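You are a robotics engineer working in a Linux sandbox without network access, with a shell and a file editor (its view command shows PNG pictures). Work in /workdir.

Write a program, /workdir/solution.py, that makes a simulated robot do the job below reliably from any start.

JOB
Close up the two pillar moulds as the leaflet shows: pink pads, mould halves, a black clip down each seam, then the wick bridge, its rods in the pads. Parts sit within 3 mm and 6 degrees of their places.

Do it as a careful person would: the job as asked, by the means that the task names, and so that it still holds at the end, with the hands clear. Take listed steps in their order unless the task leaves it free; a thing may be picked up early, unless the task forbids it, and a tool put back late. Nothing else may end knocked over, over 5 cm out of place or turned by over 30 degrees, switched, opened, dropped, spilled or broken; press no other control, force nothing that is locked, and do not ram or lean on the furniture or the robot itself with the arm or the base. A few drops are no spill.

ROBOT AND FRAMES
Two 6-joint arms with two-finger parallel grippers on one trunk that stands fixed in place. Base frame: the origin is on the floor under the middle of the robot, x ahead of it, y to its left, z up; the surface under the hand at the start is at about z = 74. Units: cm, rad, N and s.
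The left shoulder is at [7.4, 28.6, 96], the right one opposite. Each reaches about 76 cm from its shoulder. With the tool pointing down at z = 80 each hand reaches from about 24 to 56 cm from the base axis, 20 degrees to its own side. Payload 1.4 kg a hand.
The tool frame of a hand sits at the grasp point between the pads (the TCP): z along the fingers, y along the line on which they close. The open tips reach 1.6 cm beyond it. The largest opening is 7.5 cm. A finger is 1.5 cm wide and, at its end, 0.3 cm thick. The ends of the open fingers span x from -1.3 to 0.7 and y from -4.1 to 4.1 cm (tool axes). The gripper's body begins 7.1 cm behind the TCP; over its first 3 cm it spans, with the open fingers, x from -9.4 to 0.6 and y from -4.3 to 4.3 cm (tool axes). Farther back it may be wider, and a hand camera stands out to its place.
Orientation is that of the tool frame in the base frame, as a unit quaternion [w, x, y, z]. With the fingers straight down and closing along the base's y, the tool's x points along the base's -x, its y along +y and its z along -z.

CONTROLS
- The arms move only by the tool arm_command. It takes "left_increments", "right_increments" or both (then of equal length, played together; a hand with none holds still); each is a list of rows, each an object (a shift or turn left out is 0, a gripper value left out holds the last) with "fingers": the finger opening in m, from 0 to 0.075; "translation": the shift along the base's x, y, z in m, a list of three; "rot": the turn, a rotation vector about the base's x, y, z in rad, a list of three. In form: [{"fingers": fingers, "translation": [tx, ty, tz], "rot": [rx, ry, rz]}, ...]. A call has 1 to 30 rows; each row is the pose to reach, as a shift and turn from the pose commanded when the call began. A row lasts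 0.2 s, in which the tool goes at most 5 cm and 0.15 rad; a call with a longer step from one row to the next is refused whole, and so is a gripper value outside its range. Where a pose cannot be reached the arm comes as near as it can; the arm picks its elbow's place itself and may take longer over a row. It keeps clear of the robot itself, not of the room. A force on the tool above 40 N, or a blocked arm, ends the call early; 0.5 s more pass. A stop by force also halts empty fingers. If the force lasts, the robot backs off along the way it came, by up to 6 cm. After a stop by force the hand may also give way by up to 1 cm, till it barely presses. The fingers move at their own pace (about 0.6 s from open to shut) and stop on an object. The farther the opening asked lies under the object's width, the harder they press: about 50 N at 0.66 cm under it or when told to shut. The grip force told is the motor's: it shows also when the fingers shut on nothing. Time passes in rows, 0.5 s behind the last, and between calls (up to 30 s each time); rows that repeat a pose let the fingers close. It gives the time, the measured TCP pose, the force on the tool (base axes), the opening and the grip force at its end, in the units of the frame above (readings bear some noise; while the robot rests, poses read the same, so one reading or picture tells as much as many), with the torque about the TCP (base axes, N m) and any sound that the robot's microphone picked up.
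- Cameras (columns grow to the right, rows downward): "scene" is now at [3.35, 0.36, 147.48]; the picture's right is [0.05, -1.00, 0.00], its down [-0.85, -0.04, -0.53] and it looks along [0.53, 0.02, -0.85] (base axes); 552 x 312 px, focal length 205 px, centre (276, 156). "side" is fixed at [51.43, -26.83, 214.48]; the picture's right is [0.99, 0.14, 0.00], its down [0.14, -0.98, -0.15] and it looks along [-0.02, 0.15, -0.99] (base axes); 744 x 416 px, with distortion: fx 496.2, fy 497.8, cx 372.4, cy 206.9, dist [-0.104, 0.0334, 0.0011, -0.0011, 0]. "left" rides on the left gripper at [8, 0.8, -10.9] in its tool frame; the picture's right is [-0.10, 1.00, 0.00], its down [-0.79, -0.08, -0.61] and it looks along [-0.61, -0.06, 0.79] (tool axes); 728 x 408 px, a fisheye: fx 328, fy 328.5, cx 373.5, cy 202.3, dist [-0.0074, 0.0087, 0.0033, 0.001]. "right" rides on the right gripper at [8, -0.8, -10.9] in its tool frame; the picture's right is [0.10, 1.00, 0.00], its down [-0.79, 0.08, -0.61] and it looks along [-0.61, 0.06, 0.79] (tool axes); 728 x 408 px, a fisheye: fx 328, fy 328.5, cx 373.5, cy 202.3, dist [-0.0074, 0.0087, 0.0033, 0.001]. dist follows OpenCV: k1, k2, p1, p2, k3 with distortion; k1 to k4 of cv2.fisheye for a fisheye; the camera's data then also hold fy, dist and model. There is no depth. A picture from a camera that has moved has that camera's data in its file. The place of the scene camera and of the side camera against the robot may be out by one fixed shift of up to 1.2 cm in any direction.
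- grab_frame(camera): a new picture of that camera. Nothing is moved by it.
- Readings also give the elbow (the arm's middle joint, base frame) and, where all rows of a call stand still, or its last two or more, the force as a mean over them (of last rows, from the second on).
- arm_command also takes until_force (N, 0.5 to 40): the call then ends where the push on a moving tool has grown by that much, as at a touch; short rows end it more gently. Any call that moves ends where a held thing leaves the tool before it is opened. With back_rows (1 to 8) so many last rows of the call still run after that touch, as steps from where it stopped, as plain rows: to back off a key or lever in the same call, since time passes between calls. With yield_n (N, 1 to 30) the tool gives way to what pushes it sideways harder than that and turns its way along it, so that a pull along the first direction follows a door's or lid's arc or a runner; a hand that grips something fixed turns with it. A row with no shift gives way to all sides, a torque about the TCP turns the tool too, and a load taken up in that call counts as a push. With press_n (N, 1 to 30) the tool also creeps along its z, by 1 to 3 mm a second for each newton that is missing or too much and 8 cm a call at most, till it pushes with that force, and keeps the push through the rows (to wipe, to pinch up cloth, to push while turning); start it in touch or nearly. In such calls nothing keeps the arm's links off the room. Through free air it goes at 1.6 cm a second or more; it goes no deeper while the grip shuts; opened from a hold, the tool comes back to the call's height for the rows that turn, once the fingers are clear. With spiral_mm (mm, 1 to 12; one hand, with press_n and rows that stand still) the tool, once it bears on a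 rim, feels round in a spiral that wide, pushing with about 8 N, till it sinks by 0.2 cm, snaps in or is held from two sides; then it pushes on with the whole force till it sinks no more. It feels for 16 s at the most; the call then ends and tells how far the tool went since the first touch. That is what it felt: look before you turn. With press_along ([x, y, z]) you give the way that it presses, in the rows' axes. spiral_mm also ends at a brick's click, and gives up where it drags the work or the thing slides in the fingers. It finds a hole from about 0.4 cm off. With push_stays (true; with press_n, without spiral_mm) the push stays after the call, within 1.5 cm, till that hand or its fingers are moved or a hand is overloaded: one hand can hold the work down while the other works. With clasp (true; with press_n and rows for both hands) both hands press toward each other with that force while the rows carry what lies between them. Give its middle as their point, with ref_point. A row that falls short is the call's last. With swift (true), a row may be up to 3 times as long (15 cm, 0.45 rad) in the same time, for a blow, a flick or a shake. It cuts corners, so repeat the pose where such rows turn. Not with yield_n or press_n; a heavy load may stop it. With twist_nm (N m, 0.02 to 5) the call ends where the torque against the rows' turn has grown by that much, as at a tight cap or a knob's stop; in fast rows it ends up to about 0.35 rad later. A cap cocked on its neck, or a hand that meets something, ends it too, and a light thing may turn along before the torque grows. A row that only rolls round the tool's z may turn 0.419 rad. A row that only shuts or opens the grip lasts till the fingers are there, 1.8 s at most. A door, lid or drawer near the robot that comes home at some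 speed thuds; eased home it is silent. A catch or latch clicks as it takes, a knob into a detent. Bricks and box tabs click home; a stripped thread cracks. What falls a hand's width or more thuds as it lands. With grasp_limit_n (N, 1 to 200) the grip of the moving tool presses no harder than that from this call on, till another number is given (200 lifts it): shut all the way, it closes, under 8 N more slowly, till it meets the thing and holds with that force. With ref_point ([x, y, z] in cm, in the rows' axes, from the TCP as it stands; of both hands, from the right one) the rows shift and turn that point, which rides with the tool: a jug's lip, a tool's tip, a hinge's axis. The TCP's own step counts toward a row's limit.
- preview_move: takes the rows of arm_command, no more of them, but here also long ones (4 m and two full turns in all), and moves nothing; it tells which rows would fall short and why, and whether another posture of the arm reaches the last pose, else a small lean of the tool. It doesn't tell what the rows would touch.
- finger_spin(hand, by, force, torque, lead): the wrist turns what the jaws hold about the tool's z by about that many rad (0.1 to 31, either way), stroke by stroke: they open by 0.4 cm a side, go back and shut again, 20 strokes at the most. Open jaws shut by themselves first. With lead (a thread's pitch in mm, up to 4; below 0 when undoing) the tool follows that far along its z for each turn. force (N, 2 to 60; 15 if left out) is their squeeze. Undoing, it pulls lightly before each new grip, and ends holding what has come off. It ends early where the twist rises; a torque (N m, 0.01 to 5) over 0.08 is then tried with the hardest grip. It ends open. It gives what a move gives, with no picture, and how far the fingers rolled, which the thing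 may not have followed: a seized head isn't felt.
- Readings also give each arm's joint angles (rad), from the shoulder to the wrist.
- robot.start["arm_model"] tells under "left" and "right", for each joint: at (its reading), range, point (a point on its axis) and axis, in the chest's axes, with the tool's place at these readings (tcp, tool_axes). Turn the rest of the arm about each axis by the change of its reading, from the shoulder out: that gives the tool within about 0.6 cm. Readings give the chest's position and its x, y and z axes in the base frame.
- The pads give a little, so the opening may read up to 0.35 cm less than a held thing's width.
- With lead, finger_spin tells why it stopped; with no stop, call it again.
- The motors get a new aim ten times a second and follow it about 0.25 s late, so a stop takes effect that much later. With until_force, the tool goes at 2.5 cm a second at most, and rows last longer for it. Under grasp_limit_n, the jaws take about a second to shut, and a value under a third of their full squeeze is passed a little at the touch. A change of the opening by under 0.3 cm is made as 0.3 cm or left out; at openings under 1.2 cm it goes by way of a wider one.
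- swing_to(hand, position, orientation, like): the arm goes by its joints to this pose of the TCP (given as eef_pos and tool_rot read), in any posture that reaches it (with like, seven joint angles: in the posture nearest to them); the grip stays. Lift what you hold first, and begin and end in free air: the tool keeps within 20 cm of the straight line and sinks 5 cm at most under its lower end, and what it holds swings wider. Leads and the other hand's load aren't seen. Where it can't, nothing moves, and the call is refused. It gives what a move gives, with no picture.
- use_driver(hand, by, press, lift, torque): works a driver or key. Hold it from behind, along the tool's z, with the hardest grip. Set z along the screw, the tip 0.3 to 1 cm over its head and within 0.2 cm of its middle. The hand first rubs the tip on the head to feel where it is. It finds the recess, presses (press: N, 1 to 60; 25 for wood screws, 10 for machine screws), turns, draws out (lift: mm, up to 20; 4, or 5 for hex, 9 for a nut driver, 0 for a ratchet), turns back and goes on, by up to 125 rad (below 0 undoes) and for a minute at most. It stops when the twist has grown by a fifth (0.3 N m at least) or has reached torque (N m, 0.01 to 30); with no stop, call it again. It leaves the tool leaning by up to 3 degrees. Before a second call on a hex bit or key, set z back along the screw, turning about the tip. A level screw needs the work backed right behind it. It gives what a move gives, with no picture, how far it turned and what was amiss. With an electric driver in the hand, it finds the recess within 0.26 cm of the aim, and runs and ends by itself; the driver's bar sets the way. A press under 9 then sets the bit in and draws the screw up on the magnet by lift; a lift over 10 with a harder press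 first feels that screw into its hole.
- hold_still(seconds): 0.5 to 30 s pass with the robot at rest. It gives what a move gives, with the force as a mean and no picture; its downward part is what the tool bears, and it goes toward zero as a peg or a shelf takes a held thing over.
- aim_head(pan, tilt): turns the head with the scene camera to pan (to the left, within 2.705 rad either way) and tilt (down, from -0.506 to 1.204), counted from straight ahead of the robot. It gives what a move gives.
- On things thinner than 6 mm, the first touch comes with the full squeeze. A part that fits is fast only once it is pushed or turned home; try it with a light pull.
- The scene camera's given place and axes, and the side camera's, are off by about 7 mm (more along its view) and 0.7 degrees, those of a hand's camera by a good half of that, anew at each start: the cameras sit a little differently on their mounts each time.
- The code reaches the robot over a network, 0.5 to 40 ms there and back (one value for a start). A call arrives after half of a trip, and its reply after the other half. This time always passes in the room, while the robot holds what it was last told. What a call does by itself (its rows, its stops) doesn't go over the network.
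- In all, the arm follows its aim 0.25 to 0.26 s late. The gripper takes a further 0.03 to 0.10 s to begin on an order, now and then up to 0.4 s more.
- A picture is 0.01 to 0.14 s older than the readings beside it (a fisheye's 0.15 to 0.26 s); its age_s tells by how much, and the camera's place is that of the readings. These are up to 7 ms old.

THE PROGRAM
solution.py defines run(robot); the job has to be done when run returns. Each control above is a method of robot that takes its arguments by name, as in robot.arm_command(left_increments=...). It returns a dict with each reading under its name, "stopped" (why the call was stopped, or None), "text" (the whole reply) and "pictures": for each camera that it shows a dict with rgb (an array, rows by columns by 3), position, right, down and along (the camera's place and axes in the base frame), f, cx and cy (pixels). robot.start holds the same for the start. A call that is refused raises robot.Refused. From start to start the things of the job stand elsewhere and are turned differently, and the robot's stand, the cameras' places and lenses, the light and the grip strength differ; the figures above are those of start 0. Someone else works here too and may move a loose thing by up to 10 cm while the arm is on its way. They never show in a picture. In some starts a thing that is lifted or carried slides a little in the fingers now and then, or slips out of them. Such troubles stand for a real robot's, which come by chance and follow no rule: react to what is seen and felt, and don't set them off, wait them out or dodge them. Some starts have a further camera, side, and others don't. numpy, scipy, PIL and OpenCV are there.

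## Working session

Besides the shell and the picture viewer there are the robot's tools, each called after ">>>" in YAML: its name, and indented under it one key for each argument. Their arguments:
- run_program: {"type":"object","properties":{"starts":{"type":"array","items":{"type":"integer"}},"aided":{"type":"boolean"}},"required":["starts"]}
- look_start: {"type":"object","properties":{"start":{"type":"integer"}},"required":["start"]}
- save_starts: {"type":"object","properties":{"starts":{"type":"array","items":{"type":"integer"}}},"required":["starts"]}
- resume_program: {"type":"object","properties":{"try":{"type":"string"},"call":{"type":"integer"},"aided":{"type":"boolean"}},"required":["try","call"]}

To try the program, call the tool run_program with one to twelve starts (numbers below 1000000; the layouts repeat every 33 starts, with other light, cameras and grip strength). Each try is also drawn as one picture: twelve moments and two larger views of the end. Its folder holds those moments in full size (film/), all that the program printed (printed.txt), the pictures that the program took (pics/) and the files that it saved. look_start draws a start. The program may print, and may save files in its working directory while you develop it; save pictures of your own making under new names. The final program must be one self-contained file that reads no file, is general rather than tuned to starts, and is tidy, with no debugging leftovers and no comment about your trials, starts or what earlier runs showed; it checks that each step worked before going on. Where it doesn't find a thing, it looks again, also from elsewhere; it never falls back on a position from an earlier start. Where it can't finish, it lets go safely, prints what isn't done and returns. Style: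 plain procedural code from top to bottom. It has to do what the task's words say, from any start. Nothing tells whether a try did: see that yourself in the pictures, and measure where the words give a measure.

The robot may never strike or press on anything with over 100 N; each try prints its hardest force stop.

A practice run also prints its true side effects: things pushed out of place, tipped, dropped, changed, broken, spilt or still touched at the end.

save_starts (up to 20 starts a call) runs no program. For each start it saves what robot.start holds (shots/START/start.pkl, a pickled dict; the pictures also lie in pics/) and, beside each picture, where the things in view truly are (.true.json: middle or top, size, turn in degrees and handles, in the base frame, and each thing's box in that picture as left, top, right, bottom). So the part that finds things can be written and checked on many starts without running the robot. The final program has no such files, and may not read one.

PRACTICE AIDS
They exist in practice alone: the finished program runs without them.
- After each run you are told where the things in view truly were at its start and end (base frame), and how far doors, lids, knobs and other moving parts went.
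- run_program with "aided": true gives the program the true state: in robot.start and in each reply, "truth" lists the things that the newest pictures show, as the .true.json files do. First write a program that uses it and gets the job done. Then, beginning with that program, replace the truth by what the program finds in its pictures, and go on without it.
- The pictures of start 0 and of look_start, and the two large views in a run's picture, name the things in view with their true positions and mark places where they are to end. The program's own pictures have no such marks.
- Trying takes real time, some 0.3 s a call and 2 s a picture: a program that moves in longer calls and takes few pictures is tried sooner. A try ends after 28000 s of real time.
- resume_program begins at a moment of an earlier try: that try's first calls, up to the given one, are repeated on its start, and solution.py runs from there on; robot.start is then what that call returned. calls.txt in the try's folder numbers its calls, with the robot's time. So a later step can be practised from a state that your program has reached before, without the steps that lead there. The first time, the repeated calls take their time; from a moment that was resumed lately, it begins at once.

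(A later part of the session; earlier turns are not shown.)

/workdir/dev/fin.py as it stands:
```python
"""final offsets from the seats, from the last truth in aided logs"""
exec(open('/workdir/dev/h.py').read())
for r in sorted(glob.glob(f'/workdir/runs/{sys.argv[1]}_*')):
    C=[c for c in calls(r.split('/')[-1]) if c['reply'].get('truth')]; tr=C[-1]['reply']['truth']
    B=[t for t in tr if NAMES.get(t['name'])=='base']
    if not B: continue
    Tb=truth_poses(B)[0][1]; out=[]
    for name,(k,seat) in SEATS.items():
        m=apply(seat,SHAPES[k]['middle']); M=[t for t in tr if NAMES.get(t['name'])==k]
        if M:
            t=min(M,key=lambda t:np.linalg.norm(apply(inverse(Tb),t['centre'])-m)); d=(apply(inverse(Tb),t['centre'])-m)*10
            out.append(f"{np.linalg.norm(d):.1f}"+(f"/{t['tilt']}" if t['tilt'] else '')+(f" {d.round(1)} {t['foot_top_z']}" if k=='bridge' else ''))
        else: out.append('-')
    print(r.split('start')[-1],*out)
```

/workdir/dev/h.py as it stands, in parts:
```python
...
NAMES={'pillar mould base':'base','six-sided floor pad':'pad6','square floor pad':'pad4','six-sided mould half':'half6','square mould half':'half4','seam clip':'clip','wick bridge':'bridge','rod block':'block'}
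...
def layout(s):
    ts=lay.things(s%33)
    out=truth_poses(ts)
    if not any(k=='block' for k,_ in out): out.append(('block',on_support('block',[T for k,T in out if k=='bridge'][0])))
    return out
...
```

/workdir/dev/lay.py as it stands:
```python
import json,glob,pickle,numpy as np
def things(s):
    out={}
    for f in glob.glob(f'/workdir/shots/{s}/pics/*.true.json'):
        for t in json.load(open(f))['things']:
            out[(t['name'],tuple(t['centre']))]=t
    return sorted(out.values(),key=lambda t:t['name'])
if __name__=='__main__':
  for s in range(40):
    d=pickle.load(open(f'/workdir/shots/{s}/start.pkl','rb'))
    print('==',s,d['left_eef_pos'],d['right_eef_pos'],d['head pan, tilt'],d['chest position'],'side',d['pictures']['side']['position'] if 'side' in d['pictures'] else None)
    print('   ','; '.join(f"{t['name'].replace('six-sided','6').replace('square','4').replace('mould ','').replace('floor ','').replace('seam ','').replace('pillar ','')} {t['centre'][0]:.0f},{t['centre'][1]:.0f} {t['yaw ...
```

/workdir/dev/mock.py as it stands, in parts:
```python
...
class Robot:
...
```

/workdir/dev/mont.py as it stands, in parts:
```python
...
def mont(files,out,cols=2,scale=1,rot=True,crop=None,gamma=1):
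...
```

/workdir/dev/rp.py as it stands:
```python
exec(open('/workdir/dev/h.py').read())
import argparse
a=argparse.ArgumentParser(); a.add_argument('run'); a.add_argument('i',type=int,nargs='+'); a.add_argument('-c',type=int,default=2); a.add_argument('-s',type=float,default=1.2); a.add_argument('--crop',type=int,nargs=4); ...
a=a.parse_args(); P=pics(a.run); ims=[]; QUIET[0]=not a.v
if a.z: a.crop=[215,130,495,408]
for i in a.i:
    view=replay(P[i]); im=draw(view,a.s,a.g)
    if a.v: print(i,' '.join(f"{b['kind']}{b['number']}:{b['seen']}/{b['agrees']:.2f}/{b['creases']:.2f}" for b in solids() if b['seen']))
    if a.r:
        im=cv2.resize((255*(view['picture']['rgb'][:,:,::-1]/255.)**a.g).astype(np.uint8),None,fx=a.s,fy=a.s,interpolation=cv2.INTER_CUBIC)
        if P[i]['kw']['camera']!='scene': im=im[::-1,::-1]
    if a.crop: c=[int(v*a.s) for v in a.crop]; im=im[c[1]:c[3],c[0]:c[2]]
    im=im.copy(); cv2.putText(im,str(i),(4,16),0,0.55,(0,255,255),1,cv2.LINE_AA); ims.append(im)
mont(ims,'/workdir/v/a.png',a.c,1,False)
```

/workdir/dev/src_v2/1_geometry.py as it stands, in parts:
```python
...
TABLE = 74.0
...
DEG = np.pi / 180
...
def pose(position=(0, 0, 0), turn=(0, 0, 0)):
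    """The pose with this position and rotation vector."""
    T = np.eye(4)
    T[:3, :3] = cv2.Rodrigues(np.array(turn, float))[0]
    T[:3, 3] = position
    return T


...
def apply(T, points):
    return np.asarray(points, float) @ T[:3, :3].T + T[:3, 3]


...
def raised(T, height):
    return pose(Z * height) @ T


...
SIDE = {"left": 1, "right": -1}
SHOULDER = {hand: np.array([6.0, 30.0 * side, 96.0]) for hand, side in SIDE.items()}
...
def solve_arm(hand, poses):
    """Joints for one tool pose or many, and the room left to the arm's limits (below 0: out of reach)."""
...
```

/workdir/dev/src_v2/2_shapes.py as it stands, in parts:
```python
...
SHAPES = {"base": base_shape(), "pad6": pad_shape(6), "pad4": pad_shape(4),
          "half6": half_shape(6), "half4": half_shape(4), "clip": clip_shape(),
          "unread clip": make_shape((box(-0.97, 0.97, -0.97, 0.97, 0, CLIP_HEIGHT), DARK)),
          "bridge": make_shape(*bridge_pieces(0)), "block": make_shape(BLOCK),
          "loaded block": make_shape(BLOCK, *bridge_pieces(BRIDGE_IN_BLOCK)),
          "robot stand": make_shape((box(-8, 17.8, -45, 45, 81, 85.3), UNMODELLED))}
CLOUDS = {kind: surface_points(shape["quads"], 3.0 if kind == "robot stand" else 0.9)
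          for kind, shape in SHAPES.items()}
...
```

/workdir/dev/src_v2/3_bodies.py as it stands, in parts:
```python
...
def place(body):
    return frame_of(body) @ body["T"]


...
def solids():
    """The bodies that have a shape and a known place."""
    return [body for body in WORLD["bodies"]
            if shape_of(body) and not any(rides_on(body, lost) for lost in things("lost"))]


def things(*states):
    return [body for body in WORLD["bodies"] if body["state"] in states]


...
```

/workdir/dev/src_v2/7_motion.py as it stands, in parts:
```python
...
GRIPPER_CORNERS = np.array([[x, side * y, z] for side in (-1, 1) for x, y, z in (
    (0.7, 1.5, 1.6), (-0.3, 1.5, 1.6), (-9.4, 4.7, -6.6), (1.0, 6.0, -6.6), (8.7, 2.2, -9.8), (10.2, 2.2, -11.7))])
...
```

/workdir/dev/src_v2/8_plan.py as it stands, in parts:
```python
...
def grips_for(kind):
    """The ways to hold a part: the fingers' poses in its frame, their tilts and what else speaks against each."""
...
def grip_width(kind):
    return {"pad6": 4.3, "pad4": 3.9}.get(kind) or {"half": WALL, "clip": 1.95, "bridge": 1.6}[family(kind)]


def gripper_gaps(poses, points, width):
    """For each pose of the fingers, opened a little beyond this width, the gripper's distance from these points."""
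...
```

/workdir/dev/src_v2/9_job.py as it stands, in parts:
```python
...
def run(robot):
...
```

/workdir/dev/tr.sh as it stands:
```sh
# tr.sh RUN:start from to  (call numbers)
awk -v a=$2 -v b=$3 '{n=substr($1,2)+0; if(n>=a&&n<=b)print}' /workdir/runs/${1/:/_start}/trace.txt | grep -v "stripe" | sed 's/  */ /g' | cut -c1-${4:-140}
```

View /workdir/v/b.png

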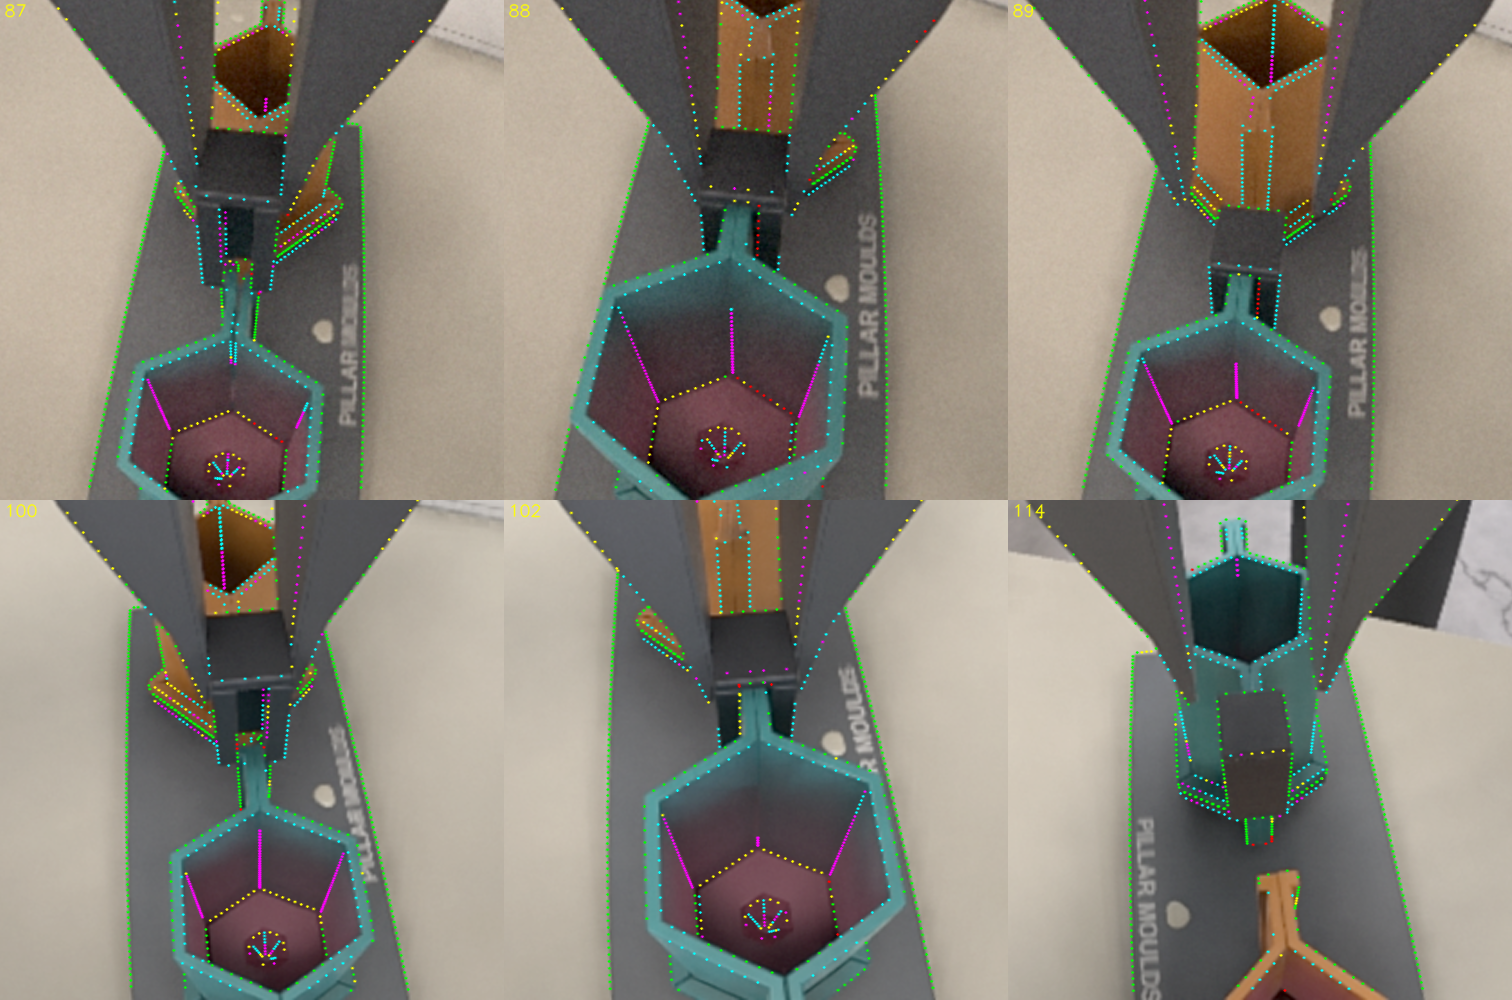

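View /workdir/v/a.png

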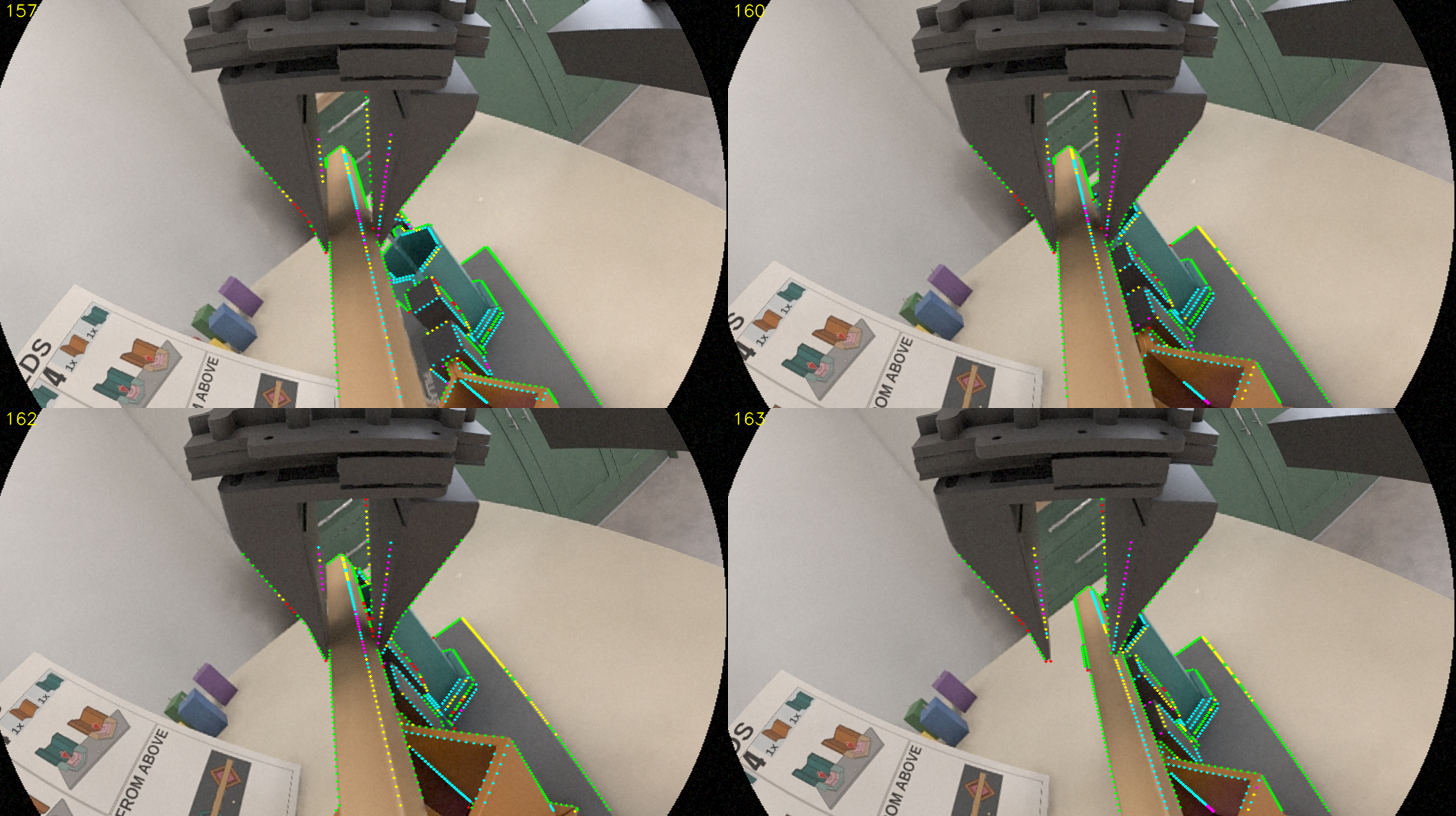

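```bash
cd /workdir && export OMP_NUM_THREADS=1
cat > dev/top.py <<'EOF'
exec(open('/workdir/dev/h.py').read())
ims=[]
for s in map(int,sys.argv[1:]):
    im=np.full((380,520,3),255,np.uint8); px=lambda p:np.c_[260-4*p[:,1],380-4*p[:,0]].astype(np.int32)
    for h in SIDE:
        for r in (50,70): cv2.circle(im,tuple(px(SHOULDER[h][None])[0]),4*r,(200,200,200))
    for k,T in layout(s):
        for q,c in zip(apply(T,SHAPES[k]['quads']),SHAPES[k]['colours']): cv2.fillConvexPoly(im,px(q),[(180,180,0),(0,128,255),(180,80,255),(60,160,200),(70,70,70),(0,0,0)][c])
    for t in lay.things(s):
        if t['name'] not in NAMES:
            T=pose(t['centre'],Z*t['yaw']*DEG); cv2.polylines(im,[px(apply(T,np.array([[1,1,0],[1,-1,0],[-1,-1,0],[-1,1,0]])*np.array(t['size'])/2))],True,(0,0,255))
    cv2.putText(im,str(s),(4,20),0,0.7,(0,0,0),2); ims.append(im)
mont(ims,'/workdir/v/a.png',3,1,False)
EOF
python dev/top.py 1 3 4 7 25 27
```

```text
(no output)
```

View /workdir/v/a.png

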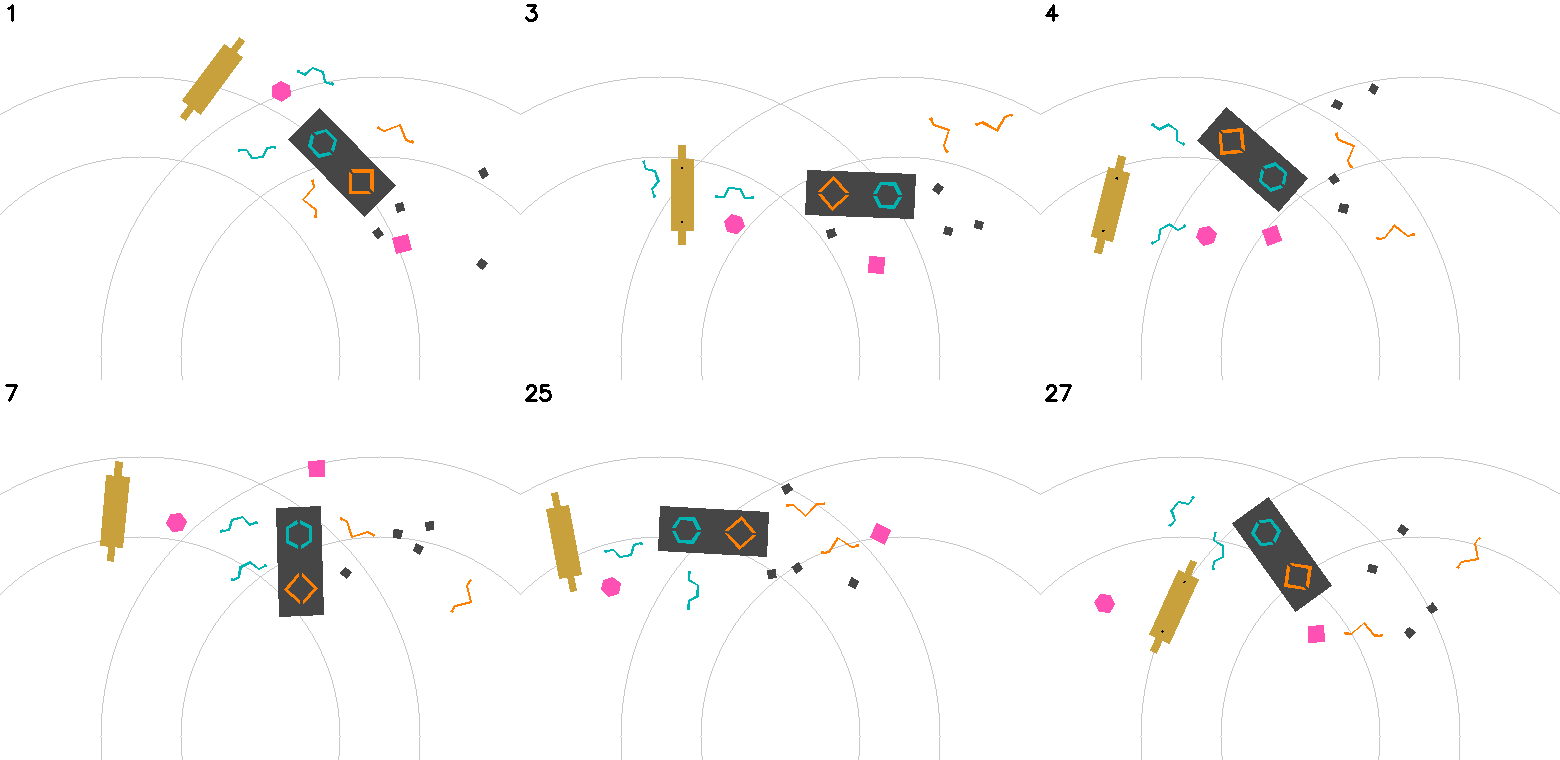

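```bash
cd /workdir && export OMP_NUM_THREADS=1; python - <<'EOF'
exec(open('/workdir/dev/h.py').read())
R=pickle.load(open('/tmp/held.pkl','rb'))
for key,g in itertools.groupby(R,key=lambda x:(x[0],x[3])):
    g=list(g); m=np.median([x[5] for x in g],0); t=np.median([x[6:10] for x in g],0)
    if np.linalg.norm(m)>2.3 or abs(t[1]-t[2])>1.5: print(key[0][9:],g[0][1],len(g),g[0][2],'fit',np.median([x[4] for x in g],0).round(1),'sd',np.std([x[4] for x in g],0).round(1),'rest',m.round(1),'tilt',t.round(1))
EOF
cat > dev/why.py <<'EOF'
import sys; A=sys.argv[1:]; sys.argv=sys.argv[:1]
__name__='x'; exec(open('/workdir/dev/mock.py').read())
S=int(A[0]); real=plan_move
def plan_move(thing,seats):
    try: return real(thing,seats)
    except Setback:
        G,tilts,_=grips_for(thing['kind'])[:3]; P=place(thing)@G; print(thing['kind'],place(thing)[:3,3])
        for h in SIDE:
            room=np.minimum(solve_arm(h,P)[1],solve_arm(h,raised(P,1))[1]); H=(P[:,2,:3]@GRIPPER_CORNERS.T+P[:,2,3:]-TABLE)[:,4:].min(1)
            for i in np.flatnonzero((room>-.08)&(H>-.6)):
                gs={b['kind']:round(gripper_gaps(P[[i]],apply(place(b),CLOUDS[b['kind']]),grip_width(thing['kind']))[0],1) for b in solids() if b is not thing and b['kind'] in CLOUDS and gripper_gaps(P[[i]],apply(place(b),CLOUDS[b['kind']]),grip_width(thing['kind']))[0]<1}
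                print(' ',h,tilts[i],room[i].round(3),'cam',H[i].round(1),gs,solve_arm(h,P[i])[0])
        sys.exit()
run(Robot(layout(S)))
EOF
python dev/why.py 7; python dev/why.py 4
```

```text
11 67 6 clip fit [-1.1  0.2 -0.4] sd [0.5 0.3 0.2] rest [0.3 2.5 0. ] tilt [0.9 1.9 1.5 0.9]
12 117 7 clip fit [-3.8 -1.1 -0.7] sd [1.3 0.8 0.5] rest [-3.8 -1.2 -0.6] tilt [4.6 0.9 4.  0.8]
19 153 6 clip fit [-0.8  0.3 -1.4] sd [0.3 0.2 0.2] rest [-0.5  1.9 -1.6] tilt [1.1 0.8 1.  1. ]
3 55 5 half4 fit [-1.1 -0.1 -0. ] sd [0.2 0.2 0.2] rest [-1.7  0.5 -0. ] tilt [0.2 2.2 0.  0.9]
32 58 6 half6 fit [-1.7  0.3 -1. ] sd [0.4 0.3 0.2] rest [-1.3  1.2 -1.5] tilt [0.6 0.7 1.  0.8]
9 38 4 half6 fit [-0.6  0.2 -0. ] sd [0.3 0.1 0.4] rest [-2.1  1.5 -0.4] tilt [0.4 0.5 0.5 1. ]
9 146 12 bridge fit [-8.1 -2.3 -0.2] sd [3.9 1.2 0.6] rest [-8.1 -2.4 -0.5] tilt [0.6 0.6 1.  0.6]
pad4 [ 72.8 -14.2  74. ]
  right 44 -0.059 cam 1.3 {'base': np.float64(0.4), 'pad6': np.float64(0.4)} [0.27 1.55 0.24 0.6  0.17 0.18]
  right 48 0.019 cam 1.3 {'base': np.float64(-0.3), 'pad6': np.float64(0.4)} [0.27 1.41 0.56 0.35 0.19 0.17]
  right 52 0.092 cam 1.3 {'base': np.float64(-0.6), 'pad6': np.float64(0.4), 'half4': np.float64(0.9)} [0.28 1.31 0.81 0.13 0.2  0.16]
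  right 56 0.159 cam 0.9 {'base': np.float64(-0.8), 'pad6': np.float64(0.4), 'half4': np.float64(0.5)} [ 0.28  1.26  0.97 -0.05  0.22  0.15]
  right 60 0.219 cam -0.3 {'base': np.float64(-1.5), 'pad6': np.float64(0.4), 'half4': np.float64(0.5)} [ 0.29  1.23  1.09 -0.21  0.23  0.14]
clip [ 72.7 -18.4  74. ]
  right 56 -0.063 cam 2.3 {} [0.31 1.56 0.24 0.6  0.71 0.62]
  right 60 -0.015 cam 1.2 {} [0.32 1.58 0.24 0.51 0.76 0.58]
  right 60 -0.044 cam 1.2 {} [ 0.01  1.58  0.24  0.54 -0.79 -0.62]
  right 64 0.027 cam 0.1 {} [0.34 1.44 0.59 0.23 0.8  0.53]
  right 64 -0.002 cam 0.1 {} [ 0.    1.52  0.42  0.35 -0.84 -0.57]
```

```bash
cd /workdir && export OMP_NUM_THREADS=1; python - <<'EOF'
exec(open('/workdir/dev/h.py').read())
R=pickle.load(open('/tmp/held.pkl','rb'))
for x in R:
    if (x[0].endswith('t12') and 117<=x[1]<124) or (x[0].endswith('t9') and x[1]>=146): print(x[1],x[4].round(1),x[5].round(1),np.round(x[6:],1))
EOF
bash dev/tr.sh 010:9 350 400 | cut -c1-110; python dev/rp.py 010:12 115 116 117 118 -z -s 1.4 -c 4; cp v/a.png v/b.png; python dev/rp.py 010:9 144 145 146 150 --crop 180 0 540 408 -s 1.09 -c 4; python -c "
import cv2,numpy as np
a,b=cv2.imread('v/a.png'),cv2.imread('v/b.png'); w=min(a.shape[1],b.shape[1]); cv2.imwrite('v/a.png',np.r_[b[:,:w],a[:,:w]])"
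```

```text
117 [-1.2 -0.2 -0.6] [-3.8 -1.9 -0.5] [4.6 1.2 4.  1. ]
118 [-4.  -1.4  0. ] [-3.9 -1.3  0. ] [4.9 4.8 1.  0.8]
119 [-4.4 -1.3 -0.8] [-4.2 -1.2 -0.8] [0.4 0.7 3.  0.8]
120 [-2.2  0.2 -1.1] [-4.6 -1.4 -0.9] [4.8 0.6 4.  0.9]
121 [-3.8 -1.1  0.4] [-3.7 -1.1  0.4] [4.2 4.4 1.  0.8]
122 [-4.  -1.2 -0.7] [-3.8 -1.2 -0.7] [0.2 0.9 4.  0.8]
123 [-1.1  0.6 -0.8] [-3.6 -1.1 -0.6] [4.8 0.4 4.  1. ]
146 [-8.  -0.2 -0.8] [-8.1 -0.4 -1.1] [0.4 0.6 2.  0.6]
147 [-8.8 -1.  -0.2] [-8.9 -1.1 -0.8] [0.6 0.1 1.  0.9]
148 [-8.  -1.8 -0.2] [-8.  -2.1 -0.4] [0.3 0.1 1.  0.6]
149 [-9.2 -1.8 -0.7] [-9.2 -2.1 -0.9] [0.2 0.4 2.  0.7]
150 [-9.2 -1.5 -0.8] [-9.2 -1.7 -1.1] [0.1 0.3 1.  0.6]
151 [-8.3 -1.4 -0.7] [-8.2 -1.8 -1. ] [0.6 0.6 2.  0.6]
152 [-8.7 -2.8  0.1] [-8.7 -3.  -0.2] [1.  1.2 1.  0.6]
153 [-8.8 -2.7 -0.2] [-8.8 -2.9 -0.5] [0.2 0.4 0.  0.6]
154 [ 0.4 -2.9  0.9] [-0.2 -3.7  0.6] [0.5 1.1 1.  1. ]
155 [-0.2 -3.3  0.3] [-0.3 -3.4  0.2] [0.8 0.8 1.  0.9]
156 [-1.1 -5.1  0.9] [-1.3 -4.9  0.8] [1.6 1.3 0.  0.9]
157 [-0.8 -3.2  0.2] [-1.4 -2.8  0.1] [1.6 1.2 1.  0.9]
[350 p140 t565] nearby clip 20 held 17 0.41 21 0.27 [0.69 0.17]
[350 p140 t565] pressed 0 [-0.7 -0.5 -0.8] [0.7 0.1 0.4] [1.9 0.3 2.2]
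[354 p141 t570] seated clip [-0.3 1.1 0.7 0.2 -0.1 -0.1] 23 0.95
[354 p141 t570] JOB wick bridge
[354 p141 t570] plan bridge 21 left tilt 4 extra 0.0 cost 0.9 direct 0.9 pick 0.0 seat 0.9 None
[359 p143 t580] miss [0. 0. 2.3] [0.8 0.7 0.5] [ 0. -0.6 0.4]
[361 p144 t583] miss [0. 0. 0.] [-0.5 1.4 1.7] [ 0.1 -0.3 0.1]
[362 p144 t584] closed 1.5
[368 p147 t594] miss [0. 0. 9.8] [-0.2 -1.4 -1.8] [-0.1 -0.6 0.8]
[370 p148 t596] miss [0. 0. 5.] [1.2 0.5 1.6] [-0.3 -0. -0.3]
[372 p149 t599] miss [0. 0. 2.3] [ 0.5 1.3 -3.5] [-0. 0.2 0.1]
[374 p150 t601] miss [0. 0. 2.3] [-0.1 -0.8 0.7] [ 0.1 -0. 0. ]
[376 p151 t604] pressed 0 [ 0.4 -1.9 -9.5] [-0.3 0.5 -0.1] [ 2.1 -2.5 7.8]
[379 p152 t610] pressed 0.4 [-0.9 -0.8 -9.5] [-0. 1. -0.1] [-2.8 3. 10.2]
[382 p153 t615] miss [0. 0. 2.3] [-0.9 3.4 0.5] [ 0.2 -0. -0.4]
[384 p154 t617] nearby bridge 21 held 59 0.43 97 0.92 [0.88 0.02]
[384 p154 t617] miss [0. 0. 2.3] [ 0.6 4.2 12.5] [0.5 0.2 0.4]
[386 p155 t620] miss [0. 0. 2.3] [ 0.4 1.5 -3.2] [ 0.8 -0. -0.2]
[388 p156 t624] pressed 0 [-2.9 5.1 -3.9] [ 1.5 0.6 -0.1] [ 4.3 -3.9 5. ]
[391 p157 t630] pressed 0.4 [-2.8 3. -2.7] [0.7 1.5 0.1] [-0.4 0.1 5.2]
[395 p158 t635] seated bridge [1.7 2.4 0.5 1.6 1. 0.2] 135 0.94
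[395 p158 t635] END cpu 69.806646207
```

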